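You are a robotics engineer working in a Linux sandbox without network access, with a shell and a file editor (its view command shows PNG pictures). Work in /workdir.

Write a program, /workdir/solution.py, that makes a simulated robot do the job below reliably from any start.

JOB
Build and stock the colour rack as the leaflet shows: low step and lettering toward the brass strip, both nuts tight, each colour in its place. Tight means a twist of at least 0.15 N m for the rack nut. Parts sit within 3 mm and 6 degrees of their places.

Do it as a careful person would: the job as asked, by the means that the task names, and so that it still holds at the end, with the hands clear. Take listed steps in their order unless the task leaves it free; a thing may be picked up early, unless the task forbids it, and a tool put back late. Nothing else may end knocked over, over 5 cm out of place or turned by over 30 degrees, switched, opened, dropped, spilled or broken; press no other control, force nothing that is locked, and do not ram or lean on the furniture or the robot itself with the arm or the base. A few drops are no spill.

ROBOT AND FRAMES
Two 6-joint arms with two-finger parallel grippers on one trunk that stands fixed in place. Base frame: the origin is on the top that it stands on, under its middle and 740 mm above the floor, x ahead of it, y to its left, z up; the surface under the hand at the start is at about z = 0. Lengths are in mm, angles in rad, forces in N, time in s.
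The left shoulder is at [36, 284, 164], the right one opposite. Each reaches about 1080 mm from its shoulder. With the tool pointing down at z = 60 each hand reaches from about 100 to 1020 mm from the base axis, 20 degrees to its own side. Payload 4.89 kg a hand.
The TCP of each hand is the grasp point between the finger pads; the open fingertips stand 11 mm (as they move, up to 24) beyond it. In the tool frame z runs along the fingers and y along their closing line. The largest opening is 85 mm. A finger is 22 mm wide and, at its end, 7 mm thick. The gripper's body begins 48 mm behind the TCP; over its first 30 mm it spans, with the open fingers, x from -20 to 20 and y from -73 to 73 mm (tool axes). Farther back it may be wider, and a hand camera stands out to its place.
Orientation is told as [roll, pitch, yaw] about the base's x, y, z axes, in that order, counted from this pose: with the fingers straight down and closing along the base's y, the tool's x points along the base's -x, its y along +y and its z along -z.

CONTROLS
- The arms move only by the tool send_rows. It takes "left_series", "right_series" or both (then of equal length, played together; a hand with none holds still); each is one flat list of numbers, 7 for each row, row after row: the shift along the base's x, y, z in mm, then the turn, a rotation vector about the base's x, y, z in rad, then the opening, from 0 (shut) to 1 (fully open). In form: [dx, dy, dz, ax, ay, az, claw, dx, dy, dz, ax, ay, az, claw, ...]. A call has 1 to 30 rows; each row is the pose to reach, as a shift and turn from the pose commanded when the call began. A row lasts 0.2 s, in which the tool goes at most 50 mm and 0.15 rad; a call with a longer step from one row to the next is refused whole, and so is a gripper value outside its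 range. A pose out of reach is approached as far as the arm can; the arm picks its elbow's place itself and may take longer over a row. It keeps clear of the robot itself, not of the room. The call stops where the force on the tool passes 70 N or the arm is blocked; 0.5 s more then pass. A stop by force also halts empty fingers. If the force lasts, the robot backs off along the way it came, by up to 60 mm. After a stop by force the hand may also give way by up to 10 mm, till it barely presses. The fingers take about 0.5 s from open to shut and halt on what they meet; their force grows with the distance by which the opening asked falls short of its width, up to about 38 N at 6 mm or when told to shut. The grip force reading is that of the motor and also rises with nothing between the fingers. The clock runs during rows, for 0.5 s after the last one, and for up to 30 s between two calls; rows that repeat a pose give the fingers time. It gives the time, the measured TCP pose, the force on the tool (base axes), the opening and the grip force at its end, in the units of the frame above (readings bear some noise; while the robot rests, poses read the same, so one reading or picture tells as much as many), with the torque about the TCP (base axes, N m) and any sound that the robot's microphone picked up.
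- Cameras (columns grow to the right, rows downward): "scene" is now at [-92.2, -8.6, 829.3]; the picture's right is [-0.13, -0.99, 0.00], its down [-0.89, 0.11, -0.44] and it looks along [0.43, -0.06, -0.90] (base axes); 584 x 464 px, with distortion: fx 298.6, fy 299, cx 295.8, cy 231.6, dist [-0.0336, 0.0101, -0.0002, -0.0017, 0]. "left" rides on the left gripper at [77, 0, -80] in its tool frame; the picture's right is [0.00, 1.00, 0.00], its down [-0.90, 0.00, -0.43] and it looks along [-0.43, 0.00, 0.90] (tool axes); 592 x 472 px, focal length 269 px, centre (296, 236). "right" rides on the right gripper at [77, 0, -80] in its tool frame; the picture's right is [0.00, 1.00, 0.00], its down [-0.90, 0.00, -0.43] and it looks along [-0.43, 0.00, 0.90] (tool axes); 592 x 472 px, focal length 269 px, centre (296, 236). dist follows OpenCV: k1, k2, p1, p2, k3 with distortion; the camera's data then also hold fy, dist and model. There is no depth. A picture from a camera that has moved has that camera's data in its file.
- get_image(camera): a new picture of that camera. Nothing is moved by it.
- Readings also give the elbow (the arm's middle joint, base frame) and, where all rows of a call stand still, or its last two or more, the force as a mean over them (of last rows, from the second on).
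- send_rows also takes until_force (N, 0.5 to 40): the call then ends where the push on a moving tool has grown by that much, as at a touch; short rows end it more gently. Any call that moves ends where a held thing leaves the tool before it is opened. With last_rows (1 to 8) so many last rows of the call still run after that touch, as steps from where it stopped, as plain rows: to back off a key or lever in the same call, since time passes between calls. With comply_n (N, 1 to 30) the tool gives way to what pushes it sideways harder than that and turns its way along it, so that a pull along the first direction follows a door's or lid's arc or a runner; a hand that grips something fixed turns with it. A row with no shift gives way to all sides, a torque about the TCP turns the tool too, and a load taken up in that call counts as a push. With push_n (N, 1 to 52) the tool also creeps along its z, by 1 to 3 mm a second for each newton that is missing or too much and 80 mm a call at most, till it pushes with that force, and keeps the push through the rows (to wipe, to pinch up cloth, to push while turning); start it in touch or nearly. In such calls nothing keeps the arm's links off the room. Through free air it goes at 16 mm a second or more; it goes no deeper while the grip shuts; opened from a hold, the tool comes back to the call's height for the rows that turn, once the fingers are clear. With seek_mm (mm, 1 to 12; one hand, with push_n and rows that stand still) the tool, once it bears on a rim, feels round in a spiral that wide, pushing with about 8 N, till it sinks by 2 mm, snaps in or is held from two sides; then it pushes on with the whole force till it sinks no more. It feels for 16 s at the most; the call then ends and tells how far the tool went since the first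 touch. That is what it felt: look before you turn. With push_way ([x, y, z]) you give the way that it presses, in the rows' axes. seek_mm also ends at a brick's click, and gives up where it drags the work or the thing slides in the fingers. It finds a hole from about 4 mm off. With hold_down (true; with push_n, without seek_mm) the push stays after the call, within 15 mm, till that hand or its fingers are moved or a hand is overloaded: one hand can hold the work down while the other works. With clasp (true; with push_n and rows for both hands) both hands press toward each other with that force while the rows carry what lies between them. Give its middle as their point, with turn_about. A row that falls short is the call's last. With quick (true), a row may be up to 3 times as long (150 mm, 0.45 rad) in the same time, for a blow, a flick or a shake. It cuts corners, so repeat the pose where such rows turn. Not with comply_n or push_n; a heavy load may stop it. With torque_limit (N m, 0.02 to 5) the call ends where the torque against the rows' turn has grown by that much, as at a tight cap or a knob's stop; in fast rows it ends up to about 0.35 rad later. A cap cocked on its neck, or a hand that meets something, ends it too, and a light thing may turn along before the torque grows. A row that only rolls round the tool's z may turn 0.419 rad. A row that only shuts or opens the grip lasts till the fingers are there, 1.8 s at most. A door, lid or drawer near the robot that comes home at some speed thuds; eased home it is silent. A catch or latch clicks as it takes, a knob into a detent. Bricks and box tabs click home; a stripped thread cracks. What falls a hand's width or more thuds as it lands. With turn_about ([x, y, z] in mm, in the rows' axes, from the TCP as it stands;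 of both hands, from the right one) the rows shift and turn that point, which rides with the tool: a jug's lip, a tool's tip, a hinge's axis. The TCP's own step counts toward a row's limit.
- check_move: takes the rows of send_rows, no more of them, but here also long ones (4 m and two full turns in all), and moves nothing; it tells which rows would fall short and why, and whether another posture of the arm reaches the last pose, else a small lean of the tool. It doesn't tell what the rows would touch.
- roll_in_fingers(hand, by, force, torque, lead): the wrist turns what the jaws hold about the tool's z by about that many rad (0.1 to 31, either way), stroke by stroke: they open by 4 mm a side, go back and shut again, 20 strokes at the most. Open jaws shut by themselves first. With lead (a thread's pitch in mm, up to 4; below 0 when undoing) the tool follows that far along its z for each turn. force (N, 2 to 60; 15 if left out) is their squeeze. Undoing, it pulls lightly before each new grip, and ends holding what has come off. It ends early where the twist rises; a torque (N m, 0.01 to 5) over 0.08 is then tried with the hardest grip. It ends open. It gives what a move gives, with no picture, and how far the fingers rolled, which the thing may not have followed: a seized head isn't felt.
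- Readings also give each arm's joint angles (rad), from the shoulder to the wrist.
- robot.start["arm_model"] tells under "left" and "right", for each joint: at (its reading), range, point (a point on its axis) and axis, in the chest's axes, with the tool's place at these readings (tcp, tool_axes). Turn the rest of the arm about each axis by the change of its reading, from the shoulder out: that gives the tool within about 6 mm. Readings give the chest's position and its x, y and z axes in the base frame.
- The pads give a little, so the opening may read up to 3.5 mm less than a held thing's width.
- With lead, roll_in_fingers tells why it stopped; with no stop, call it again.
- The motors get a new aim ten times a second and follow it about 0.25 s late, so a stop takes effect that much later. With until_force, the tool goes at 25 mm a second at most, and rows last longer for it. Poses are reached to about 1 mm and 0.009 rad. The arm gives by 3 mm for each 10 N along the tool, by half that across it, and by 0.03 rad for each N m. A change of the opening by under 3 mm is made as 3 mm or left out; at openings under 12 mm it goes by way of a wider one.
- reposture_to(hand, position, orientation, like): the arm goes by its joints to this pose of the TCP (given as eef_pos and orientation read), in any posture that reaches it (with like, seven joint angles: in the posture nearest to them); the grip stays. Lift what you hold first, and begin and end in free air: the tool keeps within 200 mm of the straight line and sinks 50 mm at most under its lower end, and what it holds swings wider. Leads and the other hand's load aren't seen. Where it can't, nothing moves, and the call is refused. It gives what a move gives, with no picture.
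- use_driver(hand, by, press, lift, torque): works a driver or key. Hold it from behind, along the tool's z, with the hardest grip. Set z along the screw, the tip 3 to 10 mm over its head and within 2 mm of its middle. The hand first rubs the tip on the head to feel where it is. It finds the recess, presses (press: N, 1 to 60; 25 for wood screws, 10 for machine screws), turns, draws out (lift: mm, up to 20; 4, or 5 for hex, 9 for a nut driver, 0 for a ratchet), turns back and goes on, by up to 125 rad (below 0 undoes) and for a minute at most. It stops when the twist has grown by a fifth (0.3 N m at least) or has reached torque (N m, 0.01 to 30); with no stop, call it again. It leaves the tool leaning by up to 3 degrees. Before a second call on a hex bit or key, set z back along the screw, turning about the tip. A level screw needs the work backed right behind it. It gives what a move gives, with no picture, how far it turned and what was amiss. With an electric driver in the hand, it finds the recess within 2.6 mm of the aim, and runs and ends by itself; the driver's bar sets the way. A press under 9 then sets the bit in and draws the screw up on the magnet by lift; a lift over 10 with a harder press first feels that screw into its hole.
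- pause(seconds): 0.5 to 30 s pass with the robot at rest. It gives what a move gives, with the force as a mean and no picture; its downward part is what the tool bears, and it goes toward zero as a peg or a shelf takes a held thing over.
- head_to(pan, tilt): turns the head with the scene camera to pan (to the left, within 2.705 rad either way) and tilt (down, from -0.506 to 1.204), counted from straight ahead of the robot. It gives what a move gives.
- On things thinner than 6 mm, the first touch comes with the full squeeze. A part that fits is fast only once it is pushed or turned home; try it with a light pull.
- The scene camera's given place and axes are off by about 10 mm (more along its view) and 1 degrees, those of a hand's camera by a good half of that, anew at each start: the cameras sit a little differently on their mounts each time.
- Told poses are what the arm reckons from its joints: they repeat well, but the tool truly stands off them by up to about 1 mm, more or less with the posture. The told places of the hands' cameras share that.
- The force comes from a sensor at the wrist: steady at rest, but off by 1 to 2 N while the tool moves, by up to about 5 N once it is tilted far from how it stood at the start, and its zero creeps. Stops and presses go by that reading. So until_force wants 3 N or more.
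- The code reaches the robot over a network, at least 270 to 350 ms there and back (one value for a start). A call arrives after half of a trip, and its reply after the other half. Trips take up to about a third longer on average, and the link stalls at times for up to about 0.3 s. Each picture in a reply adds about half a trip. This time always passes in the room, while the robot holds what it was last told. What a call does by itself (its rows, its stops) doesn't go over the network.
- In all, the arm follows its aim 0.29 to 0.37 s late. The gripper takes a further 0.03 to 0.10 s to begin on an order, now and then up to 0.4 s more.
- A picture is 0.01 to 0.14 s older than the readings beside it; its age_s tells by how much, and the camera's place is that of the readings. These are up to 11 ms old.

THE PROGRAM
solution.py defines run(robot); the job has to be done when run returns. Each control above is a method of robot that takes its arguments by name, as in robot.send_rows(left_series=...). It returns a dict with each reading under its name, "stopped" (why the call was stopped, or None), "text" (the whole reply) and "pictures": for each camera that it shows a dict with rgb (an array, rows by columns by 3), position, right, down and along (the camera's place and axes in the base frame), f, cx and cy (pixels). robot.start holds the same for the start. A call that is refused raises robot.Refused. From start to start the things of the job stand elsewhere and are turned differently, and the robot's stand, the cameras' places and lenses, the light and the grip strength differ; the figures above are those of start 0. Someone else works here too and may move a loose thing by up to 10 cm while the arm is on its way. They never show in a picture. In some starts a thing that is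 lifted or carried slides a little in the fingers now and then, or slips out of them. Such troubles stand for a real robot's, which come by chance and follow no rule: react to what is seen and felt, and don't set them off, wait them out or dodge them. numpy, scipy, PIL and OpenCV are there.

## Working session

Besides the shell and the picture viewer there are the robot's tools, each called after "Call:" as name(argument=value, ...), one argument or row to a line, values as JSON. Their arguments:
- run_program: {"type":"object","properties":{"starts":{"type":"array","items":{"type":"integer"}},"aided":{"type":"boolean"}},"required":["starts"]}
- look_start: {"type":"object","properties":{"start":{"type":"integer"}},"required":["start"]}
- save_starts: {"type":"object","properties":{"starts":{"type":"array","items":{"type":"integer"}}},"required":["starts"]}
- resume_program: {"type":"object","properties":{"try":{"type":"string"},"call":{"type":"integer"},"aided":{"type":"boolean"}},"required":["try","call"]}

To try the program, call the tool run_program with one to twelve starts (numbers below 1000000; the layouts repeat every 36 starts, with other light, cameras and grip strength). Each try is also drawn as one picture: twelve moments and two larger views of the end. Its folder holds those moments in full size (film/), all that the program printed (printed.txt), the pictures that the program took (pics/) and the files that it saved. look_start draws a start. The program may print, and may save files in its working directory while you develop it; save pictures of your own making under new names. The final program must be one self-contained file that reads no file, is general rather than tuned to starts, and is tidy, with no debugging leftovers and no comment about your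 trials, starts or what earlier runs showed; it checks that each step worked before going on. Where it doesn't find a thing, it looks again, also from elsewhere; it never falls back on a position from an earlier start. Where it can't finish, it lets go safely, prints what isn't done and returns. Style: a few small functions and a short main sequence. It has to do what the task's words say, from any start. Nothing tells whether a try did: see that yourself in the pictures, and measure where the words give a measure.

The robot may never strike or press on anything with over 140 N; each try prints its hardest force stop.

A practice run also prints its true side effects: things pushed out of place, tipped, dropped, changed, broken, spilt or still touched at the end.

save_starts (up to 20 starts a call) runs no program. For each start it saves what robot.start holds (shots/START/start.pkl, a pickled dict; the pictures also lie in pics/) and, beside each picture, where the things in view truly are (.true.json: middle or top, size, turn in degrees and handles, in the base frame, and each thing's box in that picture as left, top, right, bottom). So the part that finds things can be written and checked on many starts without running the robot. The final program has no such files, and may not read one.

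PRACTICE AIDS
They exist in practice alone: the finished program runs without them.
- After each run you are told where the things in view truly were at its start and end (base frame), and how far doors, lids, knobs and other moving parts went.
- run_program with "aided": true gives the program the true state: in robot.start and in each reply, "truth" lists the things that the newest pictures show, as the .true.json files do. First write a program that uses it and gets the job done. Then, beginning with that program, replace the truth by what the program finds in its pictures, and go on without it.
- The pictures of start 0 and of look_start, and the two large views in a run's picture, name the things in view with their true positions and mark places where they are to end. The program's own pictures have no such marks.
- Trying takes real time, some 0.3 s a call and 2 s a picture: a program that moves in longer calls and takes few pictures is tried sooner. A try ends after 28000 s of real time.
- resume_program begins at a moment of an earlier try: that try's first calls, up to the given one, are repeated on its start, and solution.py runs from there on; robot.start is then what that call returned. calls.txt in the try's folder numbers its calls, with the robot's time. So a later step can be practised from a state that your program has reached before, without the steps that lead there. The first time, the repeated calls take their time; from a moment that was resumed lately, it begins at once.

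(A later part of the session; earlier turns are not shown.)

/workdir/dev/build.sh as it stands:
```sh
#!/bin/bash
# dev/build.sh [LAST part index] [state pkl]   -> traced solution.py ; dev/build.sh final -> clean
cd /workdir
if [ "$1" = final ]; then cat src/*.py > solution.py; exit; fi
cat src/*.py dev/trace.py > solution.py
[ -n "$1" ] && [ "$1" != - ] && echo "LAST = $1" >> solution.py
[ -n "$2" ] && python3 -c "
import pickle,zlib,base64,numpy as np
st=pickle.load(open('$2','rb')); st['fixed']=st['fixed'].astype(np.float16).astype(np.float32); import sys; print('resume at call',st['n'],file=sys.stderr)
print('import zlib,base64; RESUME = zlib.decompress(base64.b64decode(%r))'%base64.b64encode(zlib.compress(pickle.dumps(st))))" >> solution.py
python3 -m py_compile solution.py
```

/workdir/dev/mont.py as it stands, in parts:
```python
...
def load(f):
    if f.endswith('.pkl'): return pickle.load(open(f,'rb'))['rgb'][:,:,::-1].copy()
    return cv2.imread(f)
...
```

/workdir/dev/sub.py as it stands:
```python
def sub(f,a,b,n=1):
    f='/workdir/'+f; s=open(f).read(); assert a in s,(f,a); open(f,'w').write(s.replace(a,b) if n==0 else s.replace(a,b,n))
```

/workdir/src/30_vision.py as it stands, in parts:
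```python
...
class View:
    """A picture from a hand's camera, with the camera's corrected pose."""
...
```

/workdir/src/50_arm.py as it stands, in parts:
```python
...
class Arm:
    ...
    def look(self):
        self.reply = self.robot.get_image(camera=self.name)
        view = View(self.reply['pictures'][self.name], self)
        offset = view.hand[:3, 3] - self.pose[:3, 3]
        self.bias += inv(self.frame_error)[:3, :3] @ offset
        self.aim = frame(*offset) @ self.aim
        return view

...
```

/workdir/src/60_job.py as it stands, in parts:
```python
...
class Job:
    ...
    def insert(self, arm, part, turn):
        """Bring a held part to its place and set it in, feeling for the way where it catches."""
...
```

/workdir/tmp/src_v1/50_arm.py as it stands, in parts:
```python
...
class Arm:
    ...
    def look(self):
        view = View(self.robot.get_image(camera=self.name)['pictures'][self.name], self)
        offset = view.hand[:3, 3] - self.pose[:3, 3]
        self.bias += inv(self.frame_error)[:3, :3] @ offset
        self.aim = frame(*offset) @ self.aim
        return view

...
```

Call:
run_program(
  starts=[0,1],
  aided=true,
)

```text
start 0: the program crashed; ended at 15 s after 6 calls; force stops 0; side effects: none; picture: runs/020_start0/film.png
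truly, at the start (base frame, mm): marble plinth middle [376.0, -5.0, 9.0], turned -90.0 degrees; stepped side middle [272.0, 231.0, 62.0], turned -84.0 degrees; stepped side middle [278.0, 179.0, 62.0], turned -84.0 degrees; rack shelf middle [294.0, -215.0, 6.0], turned -1.0 degrees; rack shelf middle [592.0, -329.0, 6.0], turned -85.0 degrees; rack shelf middle [297.0, -460.0, 6.0], turned 42.0 degrees; back board middle [494.0, -285.0, 69.0], turned -90.0 degrees; gold glitter pot middle [195.0, -8.0, 13.0], turned -155.0 degrees; pink glitter pot middle [270.0, -299.0, 13.0], turned -161.0 degrees; silver glitter pot middle [153.0, 163.0, 13.0], turned 66.0 degrees; teal glitter pot middle [448.0, 182.0, 13.0], turned 117.0 degrees; black powder jar middle [282.0, 441.0, 21.0], turned -134.0 degrees; beige powder jar middle [189.0, 307.0, 21.0], turned 95.0 degrees; purple powder jar middle [76.0, 57.0, 21.0], turned -98.0 degrees; yellow powder jar middle [258.0, 362.0, 21.0], turned 25.0 degrees; red lacquer bottle middle [451.0, 267.0, 34.0], turned 9.0 degrees
truly, at the end (base frame, mm): marble plinth middle [376.0, -5.0, 9.0], turned -90.0 degrees; stepped side middle [272.0, 231.0, 62.0], turned -84.0 degrees; stepped side middle [278.0, 179.0, 62.0], turned -84.0 degrees; rack shelf middle [294.0, -215.0, 6.0], turned -1.0 degrees; rack shelf middle [592.0, -329.0, 6.0], turned -85.0 degrees; rack shelf middle [297.0, -460.0, 6.0], turned 42.0 degrees; back board middle [494.0, -285.0, 69.0], turned -90.0 degrees; gold glitter pot middle [195.0, -8.0, 13.0], turned -155.0 degrees; pink glitter pot middle [270.0, -299.0, 13.0], turned -161.0 degrees; silver glitter pot middle [153.0, 163.0, 13.0], turned 66.0 degrees; teal glitter pot middle [448.0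, 182.0, 13.0], turned 117.0 degrees; black powder jar middle [282.0, 441.0, 21.0], turned -134.0 degrees; beige powder jar middle [189.0, 307.0, 21.0], turned 95.0 degrees; purple powder jar middle [76.0, 57.0, 21.0], turned -98.0 degrees; yellow powder jar middle [258.0, 362.0, 21.0], turned 25.0 degrees; red lacquer bottle middle [451.0, 267.0, 34.0], turned 9.0 degrees
Traceback (most recent call last):
  File "solution.py", line 1333, in run
    _run(robot)
    ~~~~^^^^^^^
  File "solution.py", line 1231, in run
    job.survey()
    ~~~~~~~~~~^^
  File "solution.py", line 1268, in g
    try: r = f(self, *a, **k)
             ~^^^^^^^^^^^^^^^
  File "solution.py", line 952, in survey
    views += self.calibrate(arm)
             ~~~~~~~~~~~~~~^^^^^
  File "solution.py", line 927, in calibrate
    seen = self.find_plinth(arm)
  File "solution.py", line 917, in find_plinth
    for view in self.look_from(arm, [sight((400, y, 0), 0, .2, 430) for y in (-80, -330, 170)], 300):
                ~~~~~~~~~~~~~~^^^^^^^^^^^^^^^^^^^^^^^^^^^^^^^^^^^^^^^^^^^^^^^^^^^^^^^^^^^^^^^^^^^^^^
  File "solution.py", line 908, in look_from
    yield arm.look()
          ~~~~~~~~^^
  File "solution.py", line 1268, in g
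    try: r = f(self, *a, **k)
             ~^^^^^^^^^^^^^^^
  File "solution.py", line 745, in look
    view = View(self.reply['pictures'][self.name], self)
  File "solution.py", line 361, in __init__
    self.arm, self.opening = arm, arm.opening
                                  ^^^^^^^^^^^
  File "solution.py", line 725, in opening
    return self.reply[self.name + '_opening']
           ~~~~~~~~~~^^^^^^^^^^^^^^^^^^^^^^^^
KeyError: 'right_opening'

start 1: the program crashed; ended at 19 s after 6 calls; force stops 0; side effects: none; picture: runs/020_start1/film.png
truly, at the start (base frame, mm): marble plinth middle [402.0, -186.0, 9.0], turned -90.0 degrees; stepped side middle [337.0, 75.0, 62.0], turned -93.0 degrees; stepped side middle [334.0, 23.0, 62.0], turned -93.0 degrees; rack shelf middle [368.0, -366.0, 6.0], turned 0.0 degrees; rack shelf middle [311.0, -442.0, 6.0], turned 0.0 degrees; rack shelf middle [379.0, -603.0, 6.0], turned -48.0 degrees; back board middle [596.0, -447.0, 69.0], turned -106.0 degrees; gold glitter pot middle [71.0, -116.0, 13.0], turned -180.0 degrees; pink glitter pot middle [148.0, -205.0, 13.0], turned -10.0 degrees; silver glitter pot middle [131.0, -136.0, 13.0], turned 127.0 degrees; teal glitter pot middle [271.0, -268.0, 13.0], turned 100.0 degrees; black powder jar middle [287.0, 215.0, 21.0], turned -153.0 degrees; beige powder jar middle [484.0, 53.0, 21.0], turned -5.0 degrees; purple powder jar middle [250.0, -153.0, 21.0], turned 171.0 degrees; yellow powder jar middle [193.0, 34.0, 21.0], turned 6.0 degrees; red lacquer bottle middle [411.0, 142.0, 34.0], turned -108.0 degrees
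truly, at the end (base frame, mm): marble plinth middle [402.0, -186.0, 9.0], turned -90.0 degrees; stepped side middle [337.0, 75.0, 62.0], turned -93.0 degrees; stepped side middle [334.0, 23.0, 62.0], turned -93.0 degrees; rack shelf middle [368.0, -366.0, 6.0], turned 0.0 degrees; rack shelf middle [311.0, -442.0, 6.0], turned 0.0 degrees; rack shelf middle [379.0, -603.0, 6.0], turned -48.0 degrees; back board middle [596.0, -447.0, 69.0], turned -106.0 degrees; gold glitter pot middle [71.0, -116.0, 13.0], turned -180.0 degrees; pink glitter pot middle [148.0, -205.0, 13.0], turned -10.0 degrees; silver glitter pot middle [131.0, -136.0, 13.0], turned 127.0 degrees; teal glitter pot middle [271.0, -268.0, 13.0], turned 100.0 degrees; black powder jar middle [287.0, 215.0, 21.0], turned -153.0 degrees; beige powder jar middle [484.0, 53.0, 21.0], turned -5.0 degrees; purple powder jar middle [250.0, -153.0, 21.0], turned 171.0 degrees; yellow powder jar middle [193.0, 34.0, 21.0], turned 6.0 degrees; red lacquer bottle middle [411.0, 142.0, 34.0], turned -108.0 degrees
Traceback (most recent call last):
  File "solution.py", line 1333, in run
    _run(robot)
    ~~~~^^^^^^^
  File "solution.py", line 1231, in run
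    job.survey()
    ~~~~~~~~~~^^
  File "solution.py", line 1268, in g
    try: r = f(self, *a, **k)
             ~^^^^^^^^^^^^^^^
  File "solution.py", line 952, in survey
    views += self.calibrate(arm)
             ~~~~~~~~~~~~~~^^^^^
  File "solution.py", line 927, in calibrate
    seen = self.find_plinth(arm)
  File "solution.py", line 917, in find_plinth
    for view in self.look_from(arm, [sight((400, y, 0), 0, .2, 430) for y in (-80, -330, 170)], 300):
                ~~~~~~~~~~~~~~^^^^^^^^^^^^^^^^^^^^^^^^^^^^^^^^^^^^^^^^^^^^^^^^^^^^^^^^^^^^^^^^^^^^^^
  File "solution.py", line 908, in look_from
    yield arm.look()
          ~~~~~~~~^^
  File "solution.py", line 1268, in g
    try: r = f(self, *a, **k)
             ~^^^^^^^^^^^^^^^
  File "solution.py", line 745, in look
    view = View(self.reply['pictures'][self.name], self)
  File "solution.py", line 361, in __init__
    self.arm, self.opening = arm, arm.opening
                                  ^^^^^^^^^^^
  File "solution.py", line 725, in opening
    return self.reply[self.name + '_opening']
           ~~~~~~~~~~^^^^^^^^^^^^^^^^^^^^^^^^
KeyError: 'right_opening'
```

```bash
cd /workdir && python3 - <<'E'
import sys; sys.path.insert(0,'dev')
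from sub import sub
sub('src/50_arm.py',"""        self.reply = self.robot.get_image(camera=self.name)
        view = View(self.reply['pictures'][self.name], self)
""","""        view = View(self.robot.get_image(camera=self.name)['pictures'][self.name], self)
""")
E
dev/build.sh
```

```text
(no output)
```

Call:
run_program(
  starts=[0,1],
  aided=true,
)

```text
start 0: the program ran to its end; ended at 1469 s after 610 calls; force stops 0; side effects: none; picture: runs/021_start0/film.png
truly, at the start (base frame, mm): marble plinth middle [376.0, -5.0, 9.0], turned -90.0 degrees; stepped side middle [272.0, 231.0, 62.0], turned -84.0 degrees; stepped side middle [278.0, 179.0, 62.0], turned -84.0 degrees; rack shelf middle [294.0, -215.0, 6.0], turned -1.0 degrees; rack shelf middle [592.0, -329.0, 6.0], turned -85.0 degrees; rack shelf middle [297.0, -460.0, 6.0], turned 42.0 degrees; back board middle [494.0, -285.0, 69.0], turned -90.0 degrees; gold glitter pot middle [195.0, -8.0, 13.0], turned -155.0 degrees; pink glitter pot middle [270.0, -299.0, 13.0], turned -161.0 degrees; silver glitter pot middle [153.0, 163.0, 13.0], turned 66.0 degrees; teal glitter pot middle [448.0, 182.0, 13.0], turned 117.0 degrees; black powder jar middle [282.0, 441.0, 21.0], turned -134.0 degrees; beige powder jar middle [189.0, 307.0, 21.0], turned 95.0 degrees; purple powder jar middle [76.0, 57.0, 21.0], turned -98.0 degrees; yellow powder jar middle [258.0, 362.0, 21.0], turned 25.0 degrees; red lacquer bottle middle [451.0, 267.0, 34.0], turned 9.0 degrees
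truly, at the end (base frame, mm): marble plinth middle [376.0, -5.0, 9.0], turned -90.0 degrees; stepped side middle [378.0, -118.0, 64.0], turned -90.0 degrees; stepped side middle [379.0, 109.0, 64.0], turned -90.0 degrees; rack shelf middle [321.0, -4.0, 44.0], turned 90.0 degrees; rack shelf middle [369.0, -5.0, 72.0], turned 90.0 degrees; rack shelf middle [415.0, -4.0, 99.0], turned 90.0 degrees; back board middle [449.0, -5.0, 139.0], turned -90.0 degrees; gold glitter pot middle [195.0, -8.0, 13.0], turned -155.0 degrees; pink glitter pot middle [270.0, -299.0, 13.0], turned -161.0 degrees; silver glitter pot middle [153.0, 163.0, 13.0], turned 66.0 degrees; teal glitter pot middle [448.0, 182.0, 13.0], turned 117.0 degrees; black powder jar middle [282.0, 441.0, 21.0], turned -134.0 degrees; beige powder jar middle [189.0, 307.0, 21.0], turned 95.0 degrees; purple powder jar middle [76.0, 57.0, 21.0], turned -98.0 degrees; yellow powder jar middle [258.0, 362.0, 21.0], turned 25.0 degrees; red lacquer bottle middle [415.0, 71.0, 133.0], turned 9.0 degrees
Not done: the green bottle is not in the rack: it was not found

start 1: the program ran to its end; ended at 424 s after 223 calls; force stops 0; side effects: none; picture: runs/021_start1/film.png
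truly, at the start (base frame, mm): marble plinth middle [402.0, -186.0, 9.0], turned -90.0 degrees; stepped side middle [337.0, 75.0, 62.0], turned -93.0 degrees; stepped side middle [334.0, 23.0, 62.0], turned -93.0 degrees; rack shelf middle [368.0, -366.0, 6.0], turned 0.0 degrees; rack shelf middle [311.0, -442.0, 6.0], turned 0.0 degrees; rack shelf middle [379.0, -603.0, 6.0], turned -48.0 degrees; back board middle [596.0, -447.0, 69.0], turned -106.0 degrees; gold glitter pot middle [71.0, -116.0, 13.0], turned -180.0 degrees; pink glitter pot middle [148.0, -205.0, 13.0], turned -10.0 degrees; silver glitter pot middle [131.0, -136.0, 13.0], turned 127.0 degrees; teal glitter pot middle [271.0, -268.0, 13.0], turned 100.0 degrees; black powder jar middle [287.0, 215.0, 21.0], turned -153.0 degrees; beige powder jar middle [484.0, 53.0, 21.0], turned -5.0 degrees; purple powder jar middle [250.0, -153.0, 21.0], turned 171.0 degrees; yellow powder jar middle [193.0, 34.0, 21.0], turned 6.0 degrees; red lacquer bottle middle [411.0, 142.0, 34.0], turned -108.0 degrees
truly, at the end (base frame, mm): marble plinth middle [402.0, -186.0, 9.0], turned -90.0 degrees; stepped side middle [456.0, -31.0, 22.0], turned -127.0 degrees; stepped side middle [380.0, -61.0, 24.0], turned -90.0 degrees; rack shelf middle [368.0, -366.0, 6.0], turned 0.0 degrees; rack shelf middle [311.0, -442.0, 6.0], turned 0.0 degrees; back board middle [596.0, -447.0, 69.0], turned -106.0 degrees; gold glitter pot middle [71.0, -116.0, 13.0], turned -180.0 degrees; pink glitter pot middle [148.0, -205.0, 13.0], turned -10.0 degrees; silver glitter pot middle [131.0, -136.0, 13.0], turned 127.0 degrees; teal glitter pot middle [271.0, -268.0, 13.0], turned 100.0 degrees; black powder jar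 middle [287.0, 215.0, 21.0], turned -153.0 degrees; beige powder jar middle [484.0, 53.0, 21.0], turned -5.0 degrees; purple powder jar middle [250.0, -153.0, 21.0], turned 171.0 degrees; yellow powder jar middle [193.0, 34.0, 21.0], turned 6.0 degrees; red lacquer bottle middle [411.0, 142.0, 34.0], turned -108.0 degrees; orange lacquer bottle middle [479.0, 230.0, 34.0], turned 71.0 degrees
Not done: the side is not in the rack: it is not where it was seen
```

```bash
cd /workdir; cut -c1-260 runs/021_start1/log.txt
```

```text
[75 135s] survey plinth(399,-186) side(335,74) side(333,22) shelf(366,-366) shelf(310,-443) shelf(378,-604) nut(193,-93) nut(142,232) back(597,-448) red(410,140) orange(478,228) green(159,91) blue(363,279) black(285,213) beige(483,53) purple(249,-153) yellow(1
[75 135s] ==== part 0 side
[78 153s]  plan left hand [355.1   21.74  80.7    0.     0.    -0.05] w 6 x 22 turn 0.00
[79 153s]    fit fit_loose side left agree 0.89 [-0.51 -0.29  0.  ] [ 0.  0. -4.]
[81 156s]    fit fit_loose side left agree 0.82 [-0.06  0.16  0.  ] [0. 0. 2.]
[84 163s]  picked, opening 6.0 F [0.0, 0.3, 0.0]
[88 169s]    send_rows {} z 112.2 F [-0.2, -0.1, 0.3] open 0.0 stopped in row 7 (left hand): the held thing left the tool; the commanded pose is now the measured one {} 
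[88 169s] !! travel the left hand did not arrive: stopped in row 7 (left hand): the held thing left the tool; the commanded pose is now the measured one
[96 181s] find side False [401.91 -94.61  31.79   0.01   0.01   0.  ]
[99 188s] find side False [401.91 -94.61  31.79   0.01   0.01   0.  ]
[114 212s]  plan left hand [357.92  72.86  80.7    0.     0.    -0.05] w 6 x 22 turn 0.00
[115 212s]    fit fit_loose side left agree 0.87 [-0.62  0.33  0.  ] [ 0.  0. -5.]
[117 214s]    fit fit_loose side left agree 0.87 [-0.05  0.07  0.  ] [0. 0. 7.]
[120 222s]  picked, opening 6.0 F [0.2, 0.1, -0.2]
[132 249s]    fit fit_rack plinth left agree 0.53 [0.04 0.18 0.88] [0. 0. 1.]
[132 249s]    fit measure side right agree 0.29 [ 0.84 -0.01 11.49] [ -0. -12.  -0.]
[132 249s] !! measure it is not seen in the fingers
[136 257s]    send_rows {'until_force': 4} z 88.3 F [-0.2, 0.5, 1.2] open 6.0 stopped in row 7 (left hand): the force on the tool changed by as much as was asked; the c {} 
[136 257s]  lower: short 7.6 F [-0.2, 0.5, 1.2]
[144 269s] find side True [318.18  74.42   0.     0.     0.    -0.05]
[147 274s]  plan left hand [340.15  73.23  80.7    0.     0.    -0.05] w 6 x 22 turn 0.00
[148 274s]    fit fit_loose side left agree 0.79 [-1.51  0.19  0.  ] [0. 0. 4.]
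[150 276s]    fit fit_loose side left agree 0.73 [-0.02  0.34  0.  ] [ 0.  0. -0.]
[153 284s]  picked, opening 6.0 F [0.2, 0.1, 0.6]
[165 311s]    fit fit_rack plinth left agree 0.54 [ 0.16  0.1  -0.22] [ 0.  0. -0.]
[165 311s]    fit measure side right agree 0.22 [-7.22 -0.01 -2.26] [  0. 159.  -0.]
[165 311s] !! measure it is not seen in the fingers
[169 319s]    send_rows {} z 266.2 F [-0.1, 0.0, -0.2] open 85.2  {'heard': 'thud'} 
[173 324s] find side False [403.14 -95.22  32.63  -0.    -0.     0.  ]
[176 330s] find side False [403.14 -95.22  32.63  -0.    -0.     0.  ]
[188 348s] find side False [403.14 -95.22  32.63  -0.    -0.     0.  ]
[204 386s] find side False [403.14 -95.22  32.63  -0.    -0.     0.  ]
[204 386s] !! look_for it was not found
[220 419s]  plan right hand [407.31  70.62  80.7    0.     0.     3.05] w 6 x 22 turn 0.00
[221 419s]    fit fit_loose side right agree 0.48 [11.7   1.13  0.  ] [ 0.  0. 48.]
[221 419s] !! pick it is not where it was seen
[223 424s] !! install the side is not in the rack: it is not where it was seen
```

```bash
cd /workdir && grep -v "fit inspect\|fit_rack" runs/021_start0/log.txt | cut -c1-200 | sed 's/stopped in row.*asked; the.*//'
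```

```text
[72 130s] survey plinth(373,-4) side(272,231) side(276,179) shelf(292,-214) shelf(296,-460) shelf(591,-328) nut(395,369) nut(243,-6) back(495,-285) red(451,269) orange(453,328) green(88,167) blue(321,
[72 130s] ==== part 0 side
[75 147s]  plan left hand [298.61 182.23  80.7    0.     0.     0.1 ] w 6 x 22 turn 0.00
[76 147s]    fit fit_loose side left agree 0.96 [0.62 0.84 0.  ] [ 0.  0. -7.]
[78 149s]    fit fit_loose side left agree 0.81 [ 0.09 -0.16  0.  ] [0. 0. 2.]
[81 157s]  picked, opening 5.9 F [0.7, -0.4, 0.9]
[93 187s]    fit measure side right agree 0.91 [-1.08  0.01 -0.26] [ 0. 12.  0.]
[99 198s]    send_rows {'until_force': 4} z 84.5 F [-0.6, 0.2, 0.5] open 5.9 
[99 198s]  lower: short 0.3 F [-0.6, 0.2, 0.5]
[105 207s]  seated [-0.17  0.21  0.    0.    0.    0.14]
[105 207s] ==== part 1 side
[108 212s]  plan left hand [293.96 233.97  80.7    0.     0.     0.1 ] w 6 x 22 turn 0.00
[109 212s]    fit fit_loose side left agree 0.91 [0.38 0.88 0.  ] [ 0.  0. -3.]
[111 214s]    fit fit_loose side left agree 0.82 [ 0.13 -0.3   0.  ] [0. 0. 3.]
[114 222s]  picked, opening 5.9 F [0.2, -0.2, 0.0]
[126 250s]    fit measure side right agree 0.85 [-1.17  1.98 -2.46] [0. 6. 0.]
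[134 264s]  lower: short -2.1 F [0.5, -0.2, 1.3]
[137 270s]    off course left [ 0.1  0.1 -2. ] F [0.7, 0.2, -0.2] bias [ 0.39 -0.63  0.2 ]
[140 273s]  seated [ 0.04 -0.46  0.    0.    0.    0.09]
[140 273s] ==== part 2 shelf
[143 281s]  plan left hand [ 292.7  -214.4    30.34    0.      0.     -1.59] w 27.4 x 0 turn 3.14
[144 281s]    fit fit_loose shelf left agree 0.97 [ 0.5  -0.46  0.  ] [0. 0. 0.]
[146 284s]    fit fit_loose shelf left agree 0.72 [-0.12  0.1   0.  ] [0. 0. 1.]
[149 287s]    fit fit_loose shelf left agree 0.73 [-0.09  0.    0.  ] [ 0.  0. -1.]
[150 289s] !! pick the fingers closed to 18 mm
[158 300s] find shelf True [ 292.38 -214.46    0.      0.      0.     -0.02]
[166 331s]  plan right hand [ 292.38 -214.46   30.34    0.      0.      1.55] w 27.4 x 0 turn 3.14
[167 331s]    fit fit_loose shelf right agree 0.97 [0.58 0.2  0.  ] [ 0.  0. -0.]
[169 333s]    fit fit_loose shelf right agree 0.79 [0.54 0.15 0.  ] [ 0.  0. -1.]
[172 337s]    fit fit_loose shelf right agree 0.78 [0.01 0.05 0.  ] [ 0.  0. -1.]
[173 339s] !! pick the fingers closed to 18 mm
[181 350s] find shelf True [ 292.62 -214.07    0.      0.      0.     -0.02]
[184 359s]  plan right hand [ 292.62 -214.07   24.09    0.      0.     -0.02] w 44 x 0 turn 0.00
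[185 359s]    fit fit_loose shelf right agree 1.00 [ 0.26 -0.08  0.  ] [0. 0. 1.]
[187 362s]    fit fit_loose shelf right agree 0.91 [0.29 0.06 0.  ] [0. 0. 0.]
[190 366s]    fit fit_loose shelf right agree 0.91 [-0.16 -0.29  0.  ] [ 0.  0. -0.]
[191 368s]  picked, opening 44.1 F [0.3, 0.3, 1.3]
[199 381s]    fit measure shelf right agree 0.99 [-0.56  0.02  0.73] [-0.  3.  0.]
[201 388s]    send_rows {'until_force': 4} z 62.1 F [-0.1, -0.2, 0.6] open 44.1 
[201 388s]  lower: short 1.2 F [-0.1, -0.2, 0.6]
[202 390s]    off course right [0.  0.1 2. ] F [-0.4, -1.1, 5.5] bias [ 0.2   0.28 -0.03]
[207 398s]  seated [0.89 0.49 0.   0.   0.   0.08]
[207 398s] ==== part 3 shelf
[210 406s]  plan right hand [ 591.24 -328.52   24.09    0.      0.     -1.48] w 44 x 0 turn 0.00
[211 406s]    fit fit_loose shelf right agree 0.99 [-0.09  0.36  0.  ] [ 0.  0. -3.]
[213 408s]    fit fit_loose shelf right agree 0.90 [ 0.26 -0.1   0.  ] [ 0.  0. -1.]
[216 412s]    fit fit_loose shelf right agree 0.88 [-0.19 -0.05  0.  ] [0. 0. 0.]
[217 414s]  picked, opening 44.1 F [0.3, -0.2, -0.3]
[225 429s]    fit measure shelf right agree 0.94 [-0.7   0.04  0.81] [0. 4. 3.]
[233 445s]    send_rows {'until_force': 4} z 90.0 F [0.0, -0.3, 0.6] open 44.1 
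[233 445s]  lower: short 1.4 F [0.0, -0.3, 0.6]
[236 450s]    off course right [ 0.1   0.   -2.15] F [0.2, -0.3, -0.7] bias [0.27 0.49 0.3 ]
[239 455s]  seated [0.75 0.02 0.   0.   0.   0.08]
[239 455s] ==== part 4 shelf
[240 455s]    no: right hand would fall short: row 7 (row 7: the arm would meet the robot's body; short by 13.0 mm and 0.0 rad; 
[241 455s]    no: right hand would fall short: row 7 (row 7: the arm would meet the robot's body; short by 13.0 mm and 0.0 rad; 
[244 463s]  plan right hand [ 333.41 -427.27   30.34    0.      0.     -0.84] w 27.4 x -50 turn 3.14
[245 463s]    fit fit_loose shelf right agree 0.97 [-1.1  -0.37  0.  ] [0. 0. 2.]
[247 466s]    fit fit_loose shelf right agree 0.86 [-0.04  0.45  0.  ] [0. 0. 1.]
[250 469s]    fit fit_loose shelf right agree 0.77 [0.3  0.06 0.  ] [0. 0. 0.]
[251 471s] !! pick the fingers closed to 18 mm
[254 474s]    no: right hand would fall short: row 9, 10, 11, 12 (row 9: the arm would meet the robot's body; short by 8.0 mm an
[255 474s]    no: right hand would fall short: row 12, 13 (row 12: the arm would meet the robot's body; short by 51.0 mm and 0.0
[256 474s]    no: right hand would fall short: row 10, 11, 12, 13 (row 10: the arm would meet the robot's body; short by 4.0 mm 
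[257 474s]    no: right hand would fall short: row 13, 14 (row 13: the arm would meet the robot's body; short by 46.0 mm and 0.0
[258 474s]    no: right hand would fall short: row 12, 13, 14, 15 (row 12: the arm would meet the robot's body; short by 10.0 mm
[259 474s]    no: right hand would fall short: row 14, 15, 16 (row 14: the arm would meet the robot's body; short by 38.0 mm and
[265 489s] find shelf True [ 297.11 -459.45    0.      0.      0.      0.73]
[266 489s]    no: right hand would fall short: row 5 (row 5: the arm would meet the robot's body; short by 11.0 mm and 0.0 rad; 
[267 489s]    no: right hand would fall short: row 5 (row 5: the arm would meet the robot's body; short by 11.0 mm and 0.0 rad; 
[268 489s]    no: right hand would fall short: row 7 (row 7: the arm would meet the robot's body; short by 19.0 mm and 0.0 rad; 
[269 489s]    no: right hand would fall short: row 7 (row 7: the arm would meet the robot's body; short by 19.0 mm and 0.0 rad; 
[270 489s]    no: right hand would fall short: row 5, 6, 7 (row 5: the arm would meet the robot's body; short by 4.0 mm and 0.01
[271 489s]    no: right hand would fall short: row 6 (row 6: the arm would meet the robot's body; short by 18.0 mm and 0.0 rad; 
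[275 503s]  plan right hand [ 334.21 -425.94   30.34    0.      0.      2.31] w 27.4 x 50 turn 3.14
[276 503s]    fit fit_loose shelf right agree 0.94 [-0.22  0.12  0.  ] [ 0.  0. -3.]
[278 505s]    fit fit_loose shelf right agree 0.75 [-0.12 -0.03  0.  ] [0. 0. 0.]
[281 509s]    fit fit_loose shelf right agree 0.73 [ 0.17 -0.17  0.  ] [ 0.  0. -1.]
[282 511s] !! pick the fingers closed to 18 mm
[285 514s]    no: right hand would fall short: row 10, 11, 12, 13 (row 10: the arm would meet the robot's body; short by 4.0 mm 
[286 514s]    no: right hand would fall short: row 13, 14 (row 13: the arm would meet the robot's body; short by 51.0 mm and 0.0
[287 514s]    no: right hand would fall short: row 11, 12, 13, 14 (row 11: the arm would meet the robot's body; short by 1.0 mm 
[288 514s]    no: right hand would fall short: row 14, 15 (row 14: the arm would meet the robot's body; short by 46.0 mm and 0.0
[289 514s]    no: right hand would fall short: row 13, 14, 15, 16 (row 13: the arm would meet the robot's body; short by 11.0 mm
[290 514s]    no: right hand would fall short: row 15, 16, 17 (row 15: the arm would meet the robot's body; short by 37.0 mm and
[296 528s] find shelf True [ 297.21 -459.61    0.      0.      0.      0.73]
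[297 528s]    no: right hand would fall short: row 5 (row 5: the arm would meet the robot's body; short by 14.0 mm and 0.0 rad; 
[298 528s]    no: right hand would fall short: row 5 (row 5: the arm would meet the robot's body; short by 14.0 mm and 0.0 rad; 
[299 528s]    no: right hand would fall short: row 7 (row 7: the arm would meet the robot's body; short by 19.0 mm and 0.0 rad; 
[300 528s]    no: right hand would fall short: row 7 (row 7: the arm would meet the robot's body; short by 19.0 mm and 0.0 rad; 
[301 528s]    no: right hand would fall short: row 5, 6, 7 (row 5: the arm would meet the robot's body; short by 6.0 mm and 0.01
[302 528s]    no: right hand would fall short: row 6 (row 6: the arm would meet the robot's body; short by 19.0 mm and 0.0 rad; 
[303 528s]    no: right hand would fall short: row 6 (row 6: the arm would meet the robot's body; short by 19.0 mm and 0.0 rad; 
[304 528s]    no: right hand would fall short: row 7 (row 7: the arm would meet the robot's body; short by 38.0 mm and 0.0 rad; 
[307 538s]  plan right hand [ 326.91 -432.81   24.09    0.      0.      0.73] w 44 x 40 turn 0.00
[308 538s]    fit fit_loose shelf right agree 0.99 [-0.22  0.17  0.  ] [ 0.  0. -1.]
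[310 541s]    fit fit_loose shelf right agree 0.88 [ 0.35 -0.3   0.  ] [0. 0. 2.]
[313 545s]    fit fit_loose shelf right agree 0.72 [ 0.09 -0.29  0.  ] [0. 0. 0.]
[314 547s]  picked, opening 44.1 F [-0.6, 0.2, 0.5]
[322 562s]    fit measure shelf right agree 0.96 [-0.25 -0.01  0.71] [-0.  3.  0.]
[326 572s]    send_rows {'until_force': 4} z 118.0 F [-0.2, -0.3, 0.6] open 44.1 
[326 572s]  lower: short 0.9 F [-0.2, -0.3, 0.6]
[327 574s]    off course right [0.  0.1 2. ] F [-0.2, -0.3, 2.8] bias [0.19 0.47 0.47]
[328 575s]    off course right [ 0.1 -0.2 -2. ] F [-0.1, -0.3, -0.2] bias [0.19 0.47 0.47]
[332 582s]  seated [ 0.62  0.52  0.    0.    0.   -0.38]
[332 582s] ==== part 5 nut
[335 587s]  plan right hand [243.58  -6.42  27.94   0.     0.     0.  ] w 22.6 x 0 turn 0.00
[336 587s]    fit fit_loose nut right agree 0.77 [ 1.  -0.1  0. ] [0. 0. 0.]
[338 589s]    fit fit_loose nut right agree 0.96 [ 0.08 -0.24  0.  ] [0. 0. 0.]
[341 593s]    fit fit_loose nut right agree 0.97 [0.18 0.12 0.  ] [0. 0. 0.]
[342 595s]  picked, opening 22.8 F [0.5, 0.1, 0.1]
[347 603s]    fit measure nut right agree 1.00 [-0.35 -0.02 -0.04] [-0. 11.  0.]
[349 608s]    send_rows {'until_force': 4} z 137.7 F [-0.5, 0.0, 0.4] open 22.8 
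[349 608s]  lower: short 4.4 F [-0.5, 0.0, 0.4]
[350 671s]    roll_in_fingers {'hand': 'right', 'by': 25, 'force': 20, 'torque': 0.22, 'lead': 0.8} z 136.1 F [0.1, -0.1, 0.1] open 34.3  {'fingers rolled': 17.628, 'strokes': 7} fingers rolled: 17.62
[351 733s]    roll_in_fingers {'hand': 'right', 'by': 25, 'force': 20, 'torque': 0.22, 'lead': 0.8} z 134.7 F [-0.3, -0.1, -0.1] open 34.3  {'fingers rolled': 15.708, 'strokes': 6} fingers rolled: 15.
[352 767s]    roll_in_fingers {'hand': 'right', 'by': 25, 'force': 20, 'torque': 0.22, 'lead': 0.8} z 134.8 F [0.2, -0.5, -0.5] open 34.3 the twist at the wrist rose to the torque asked for {'fingers 
[355 770s]  seated [-0.    0.44  0.    0.    0.   -0.  ]
[355 770s] ==== part 6 nut
[363 798s]  plan left hand [395.02 369.17  27.94   0.     0.     0.  ] w 22.6 x 0 turn 0.00
[364 798s]    fit fit_loose nut left agree 0.77 [0.26 0.44 0.  ] [0. 0. 0.]
[366 801s]    fit fit_loose nut left agree 0.97 [ 0.07 -0.05  0.  ] [0. 0. 0.]
[369 804s]    fit fit_loose nut left agree 0.93 [-0.05 -0.29  0.  ] [0. 0. 0.]
[370 806s]  picked, opening 22.8 F [0.3, -0.1, 0.1]
[375 816s]    fit measure nut left agree 0.98 [ 0.02 -0.03  0.12] [-0. -1.  0.]
[377 821s]    send_rows {'until_force': 4} z 137.6 F [0.8, -0.2, 0.4] open 22.8 
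[377 821s]  lower: short 4.0 F [0.8, -0.2, 0.4]
[378 885s]    roll_in_fingers {'hand': 'left', 'by': 25, 'force': 20, 'torque': 0.22, 'lead': 0.8} z 135.2 F [0.2, 0.5, -0.6] open 34.6  {'fingers rolled': 19.199, 'strokes': 7} fingers rolled: 19.199
[379 948s]    roll_in_fingers {'hand': 'left', 'by': 25, 'force': 20, 'torque': 0.22, 'lead': 0.8} z 132.6 F [0.4, -0.1, -0.4] open 34.6  {'fingers rolled': 15.708, 'strokes': 6} fingers rolled: 15.70
[381 984s]    roll_in_fingers {'hand': 'left', 'by': 25, 'force': 20, 'torque': 0.22, 'lead': 0.8} z 133.4 F [0.1, 0.1, -0.1] open 34.3 the twist at the wrist rose to the torque asked for {'fingers ro
[384 988s]  seated [-1.22  1.06  0.    0.    0.    0.  ]
[384 988s] ==== part 7 back board
[392 1016s]  plan right hand [ 492.27 -285.39  123.61   -0.03    0.      1.57] w 4 x 0 turn 0.00
[393 1016s]    fit fit_loose back board right agree 0.93 [-2.26  0.38 -0.  ] [-1.  0. -1.]
[395 1018s]    fit fit_loose back board right agree 0.89 [0.1  0.11 0.  ] [1. 0. 0.]
[398 1025s]  picked, opening 3.8 F [0.2, -0.3, 0.5]
[410 1058s]    fit measure back board left agree 0.92 [1.39 1.45 0.38] [-0.  1.  0.]
[414 1068s]    send_rows {'until_force': 4} z 203.9 F [0.3, -0.4, -1.5] open 3.8 
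[414 1068s]  lower: short 10.2 F [0.3, -0.4, -1.5]
[415 1071s]    send_rows {'push_n': 10, 'seek_mm': 4, 'push_way': [0, 0, -1]} z 193.0 F [0.2, -0.8, 1.5] open 3.8 stopped in row 3 (right hand): it sank and bears again, or is held from two sides; the
[416 1073s]    off course right [0.1 0.  2. ] F [-0.7, -1.0, 5.1] bias [0.16 0.28 0.76]
[418 1077s]    off course right [ 0.2 -0.1 -2.4] F [0.2, -0.4, -0.5] bias [0.16 0.28 0.76]
[421 1082s]  seated [-0.45  1.7   0.    0.    0.   -0.04]
[421 1082s] ==== part 8 red bottle
[428 1109s]  plan left hand [451.11 269.44  66.65   0.     0.     0.  ] w 17.5 x 0 turn 0.00
[429 1109s]    fit fit_loose red bottle left agree 1.00 [ 0.8  -1.21  0.  ] [0. 0. 0.]
[431 1111s]    fit fit_loose red bottle left agree 0.95 [-0.15  0.1   0.  ] [0. 0. 0.]
[434 1115s]    fit fit_loose red bottle left agree 0.93 [0.15 0.03 0.  ] [0. 0. 0.]
[435 1118s]  picked, opening 17.1 F [0.2, 0.0, 0.6]
[440 1126s]    fit measure shelf left agree 0.84 [0.18 0.35 0.43] [0. 0. 0.]
[440 1126s]    fit measure red bottle left agree 1.00 [-0.63 -0.03 -0.75] [ 0. 11.  0.]
[442 1131s]  lower: short -1.2 F [-0.1, 0.1, 2.8]
[443 1132s]    off course left [ 0.22 -0.26  2.44] F [-1.2, 0.3, 8.0] bias [ 0.44 -0.94 -0.26]
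[445 1136s]    off course left [-0.1   0.3  -2.95] F [-0.1, 0.2, -0.5] bias [ 0.44 -0.94 -0.26]
[446 1136s]  seated [-0.69  1.22  0.    0.    0.   -0.  ]
[446 1136s] ==== part 9 orange bottle
[449 1144s]  plan left hand [453.13 328.21  66.65   0.     0.     0.  ] w 17.5 x 0 turn 0.00
[450 1144s]    fit fit_loose orange bottle left agree 1.00 [0.3 0.2 0. ] [0. 0. 0.]
[452 1146s]    fit fit_loose orange bottle left agree 1.00 [0.07 0.13 0.  ] [0. 0. 0.]
[455 1150s]    fit fit_loose orange bottle left agree 0.97 [ 0.13 -0.04  0.  ] [0. 0. 0.]
[456 1152s]  picked, opening 17.1 F [0.0, 1.0, 0.7]
[461 1162s]    fit measure shelf left agree 0.77 [0.01 0.08 0.04] [0. 0. 0.]
[461 1162s]    fit measure orange bottle left agree 1.00 [-0.82 -0.13 -0.06] [-0.  3.  0.]
[463 1167s]  lower: short -0.8 F [-0.1, 0.5, 3.3]
[466 1172s]    off course left [-0.9   0.2  -4.25] F [1.1, 0.4, 0.1] bias [ 0.62 -0.4  -0.28]
[467 1172s]  seated [-0.71  1.42  0.    0.    0.    0.  ]
[467 1172s] ==== part 10 green bottle
[475 1205s]  plan right hand [ 88.42 167.98  66.65   0.     0.     0.  ] w 17.5 x 0 turn 0.00
[476 1205s]    fit fit_loose green bottle right agree 0.82 [ 2.89 -0.69  0.  ] [0. 0. 0.]
[478 1207s]    fit fit_loose green bottle right agree 0.77 [-0.16 -0.06  0.  ] [0. 0. 0.]
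[481 1212s]    fit fit_loose green bottle right agree 0.77 [ 0.15 -0.17  0.  ] [0. 0. 0.]
[482 1214s]  picked, opening 17.5 F [0.0, -0.4, 0.6]
[487 1223s]    fit measure shelf right agree 0.78 [-0.04  0.82 -0.02] [ 0.  0. 11.]
[487 1223s]    fit measure green bottle right agree 1.00 [ 0.53 -0.06 -3.22] [-0. 26.  0.]
[490 1229s]    send_rows {'until_force': 4} z 172.2 F [0.0, -0.2, 0.5] open 17.5 
[490 1229s]  lower: short 2.8 F [0.0, -0.2, 0.5]
[493 1234s]    off course right [ 0.2  0.  -2.1] F [0.1, -0.7, -0.4] bias [0.27 0.48 0.06]
[494 1234s] !! inspect it does not sit in its place
[500 1243s] find green bottle False [418.08 -27.84  99.29   0.     0.    -0.  ]
[503 1249s] find green bottle False [418.08 -27.84  99.29   0.     0.    -0.  ]
[515 1269s] find green bottle False [418.08 -27.84  99.29   0.     0.    -0.  ]
[531 1307s] find green bottle False [418.08 -27.84  99.29   0.     0.    -0.  ]
[531 1307s] !! look_for it was not found
[544 1330s] find green bottle False False
[560 1367s] find green bottle False False
[560 1367s] !! look_for it was not found
[573 1391s] !! plan it is out of reach
[579 1404s] find green bottle False [502.26  30.48   0.     0.     0.     0.  ]
[582 1410s] find green bottle False [502.26  30.48   0.     0.     0.     0.  ]
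[594 1430s] find green bottle False [502.26  30.48   0.     0.     0.     0.  ]
[610 1468s] find green bottle False [502.26  30.48   0.     0.     0.     0.  ]
[610 1468s] !! look_for it was not found
[610 1468s] !! install the green bottle is not in the rack: it was not found
```

View /workdir/runs/021_start1/film.png

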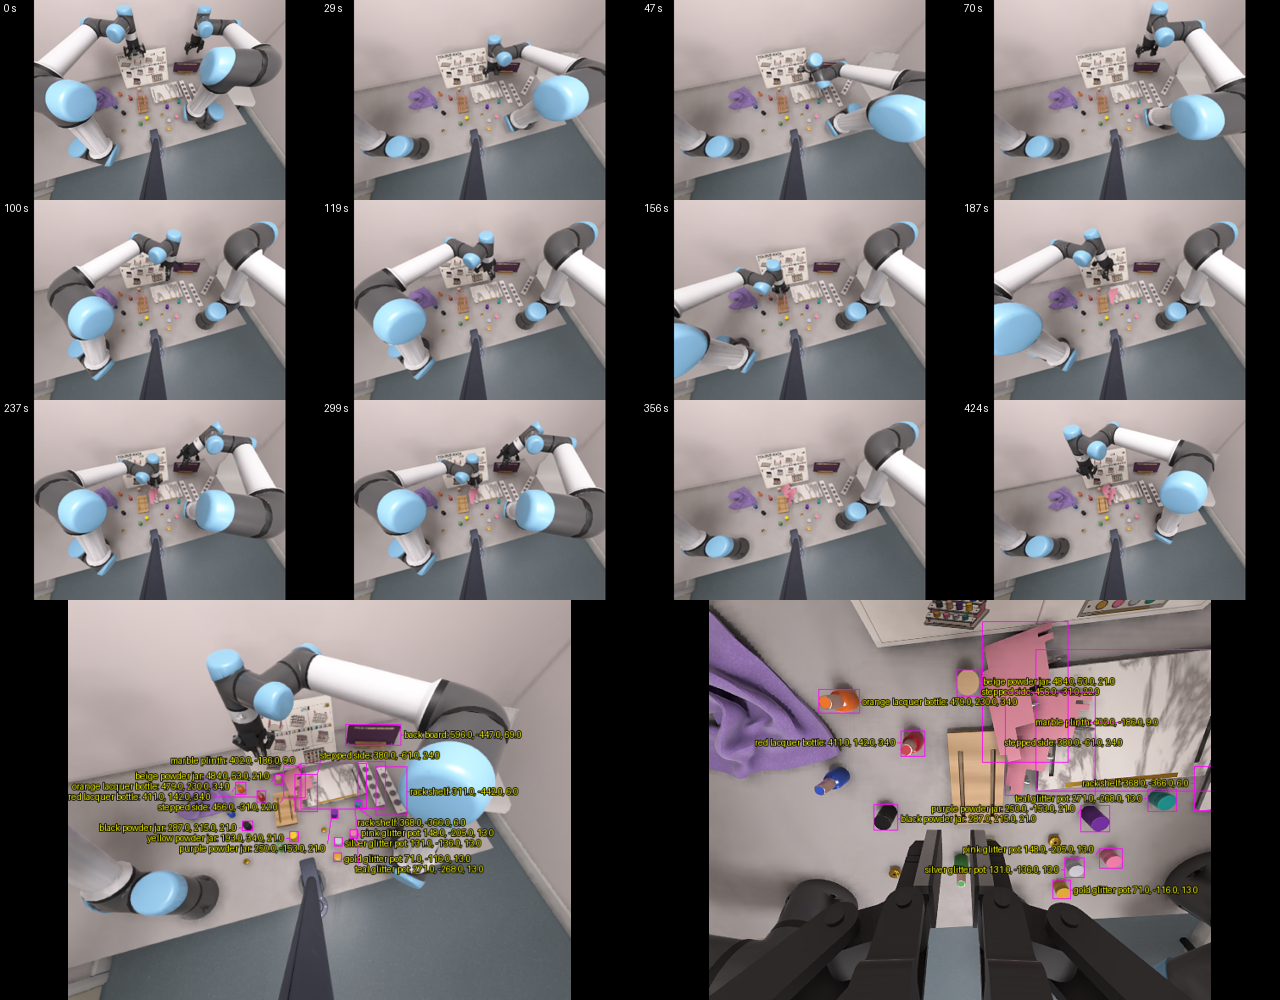

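```bash
cd /workdir && R=runs/021_start0; ls $R/f04[789]*; python3 dev/mont.py $R/f0481_fit_loose_bottle.jpg $R/f0487_measure_bottle.jpg $R/f0487_measure_shelf.jpg $R/f0494_inspect_bottle.jpg -s .65 -c 2 -o tmp/m.png; python3 - <<'E'
import pickle
for n in (481,487,494):
    t=pickle.load(open('/workdir/runs/021_start0/truth%04d.pkl'%n,'rb'))
    print(n,[(x['name'],x['centre'],x['tilt']) for x in t if 'bottle' in x['name']])
E
```

```text
runs/021_start0/f0476_fit_loose_bottle.jpg
runs/021_start0/f0478_fit_loose_bottle.jpg
runs/021_start0/f0481_fit_loose_bottle.jpg
runs/021_start0/f0487_fit_rack_plinth.jpg
runs/021_start0/f0487_measure_bottle.jpg
runs/021_start0/f0487_measure_shelf.jpg
runs/021_start0/f0494_fit_rack_plinth.jpg
runs/021_start0/f0494_inspect_bottle.jpg
481 [('red lacquer bottle', [415.0, 71.0, 133.0], 0)]
487 [('red lacquer bottle', [415.0, 71.0, 133.0], 0)]
494 [('red lacquer bottle', [415.0, 71.0, 133.0], 0)]
```

View /workdir/tmp/m.png

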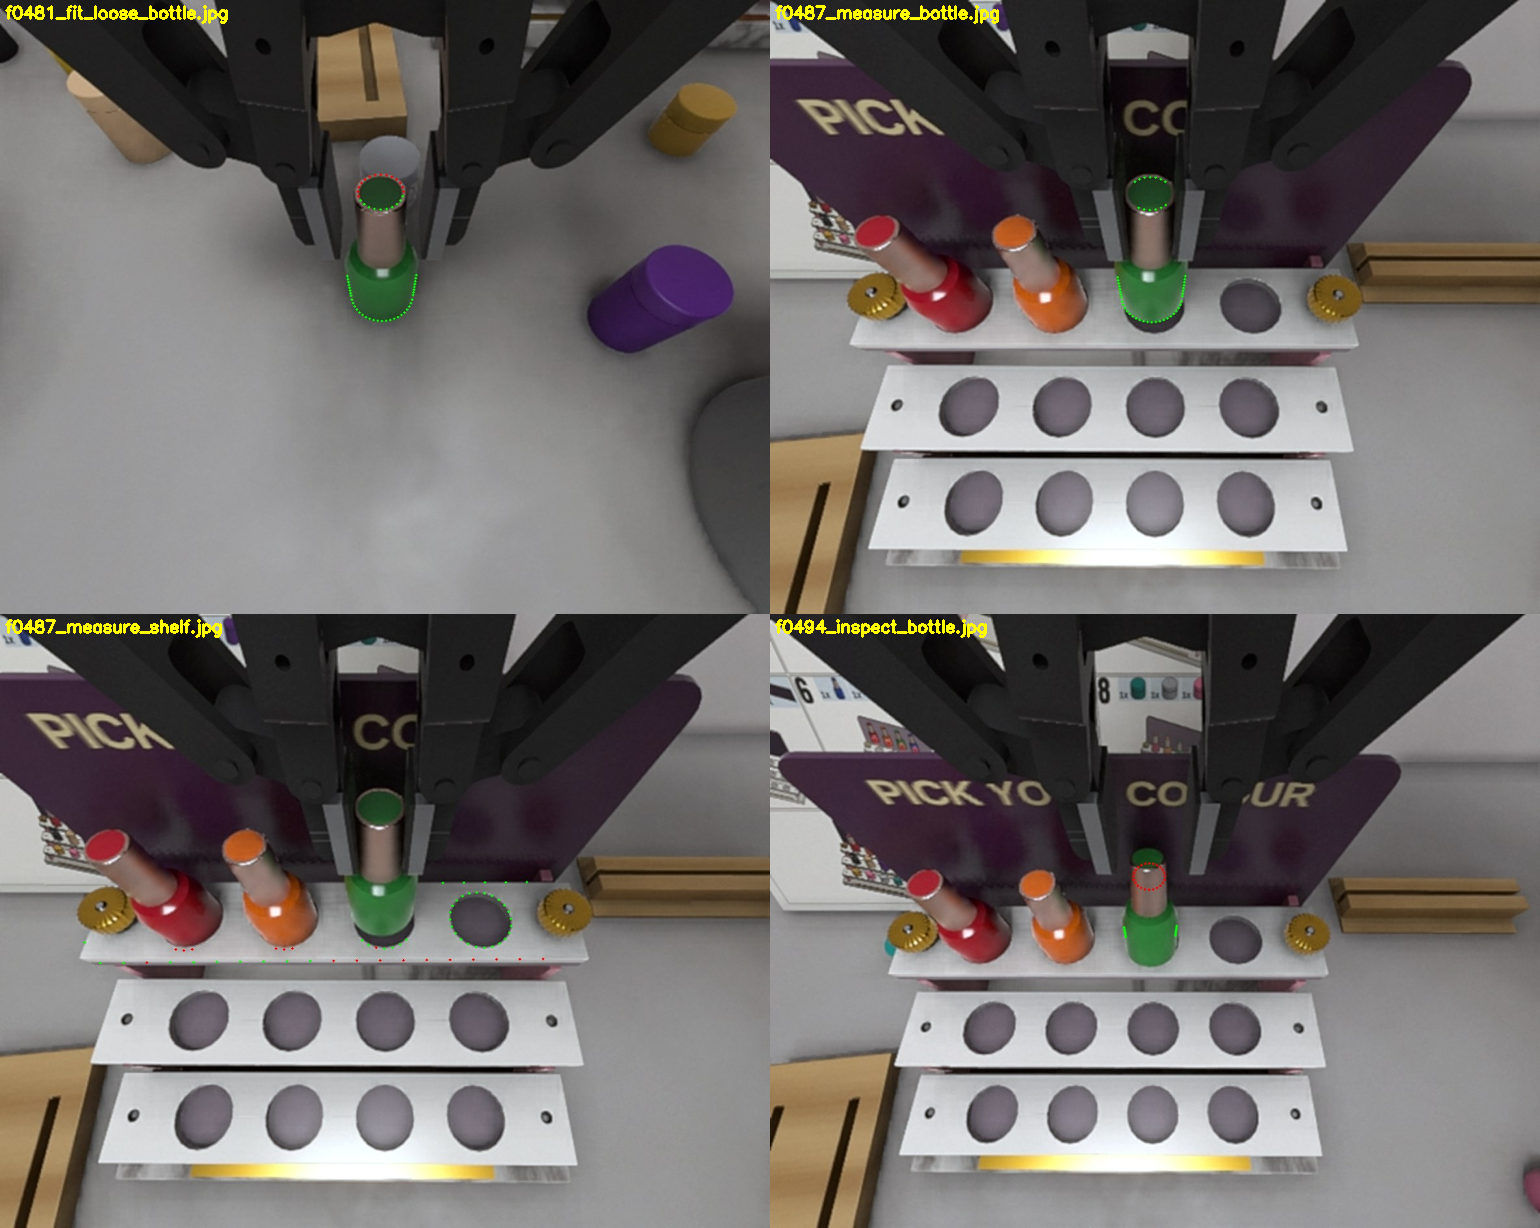

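```bash
cd /workdir && ls -la --time-style=full-iso runs/021_start0/{log.txt,state00.pkl,solution.py} runs/021_start1/{log.txt,state00.pkl} runs/020_start1/log.txt; sed -n 84,92p runs/021_start1/calls.txt | cut -c1-300; python3 dev/mont.py runs/021_start1/f0132_measure_side.jpg runs/021_start0/f0126_measure_side.jpg runs/021_start0/f0149_fit_loose_shelf.jpg runs/021_start0/f0410_measure_board.jpg -s .65 -c 2 -o tmp/m.png
```

```text
-rw-r--r-- 1 agent agent      0 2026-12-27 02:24:52.715335166 +0000 runs/020_start1/log.txt
-rw-r--r-- 1 agent agent  22356 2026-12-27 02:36:23.299356518 +0000 runs/021_start0/log.txt
-rw-r--r-- 1 agent agent  66694 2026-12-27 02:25:20.102830862 +0000 runs/021_start0/solution.py
-rw-r--r-- 1 agent agent 497708 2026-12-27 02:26:18.942586632 +0000 runs/021_start0/state00.pkl
-rw-r--r-- 1 agent agent   3161 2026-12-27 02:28:16.503341467 +0000 runs/021_start1/log.txt
-rw-r--r-- 1 agent agent 497708 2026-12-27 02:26:20.194100778 +0000 runs/021_start1/state00.pkl
84 162.9 s send_rows
85 165.0 s send_rows
86 167.0 s send_rows
87 167.4 s check_move
88 169.4 s send_rows
89 170.8 s send_rows
90 173.2 s send_rows
91 173.6 s check_move
92 177.0 s send_rows
```

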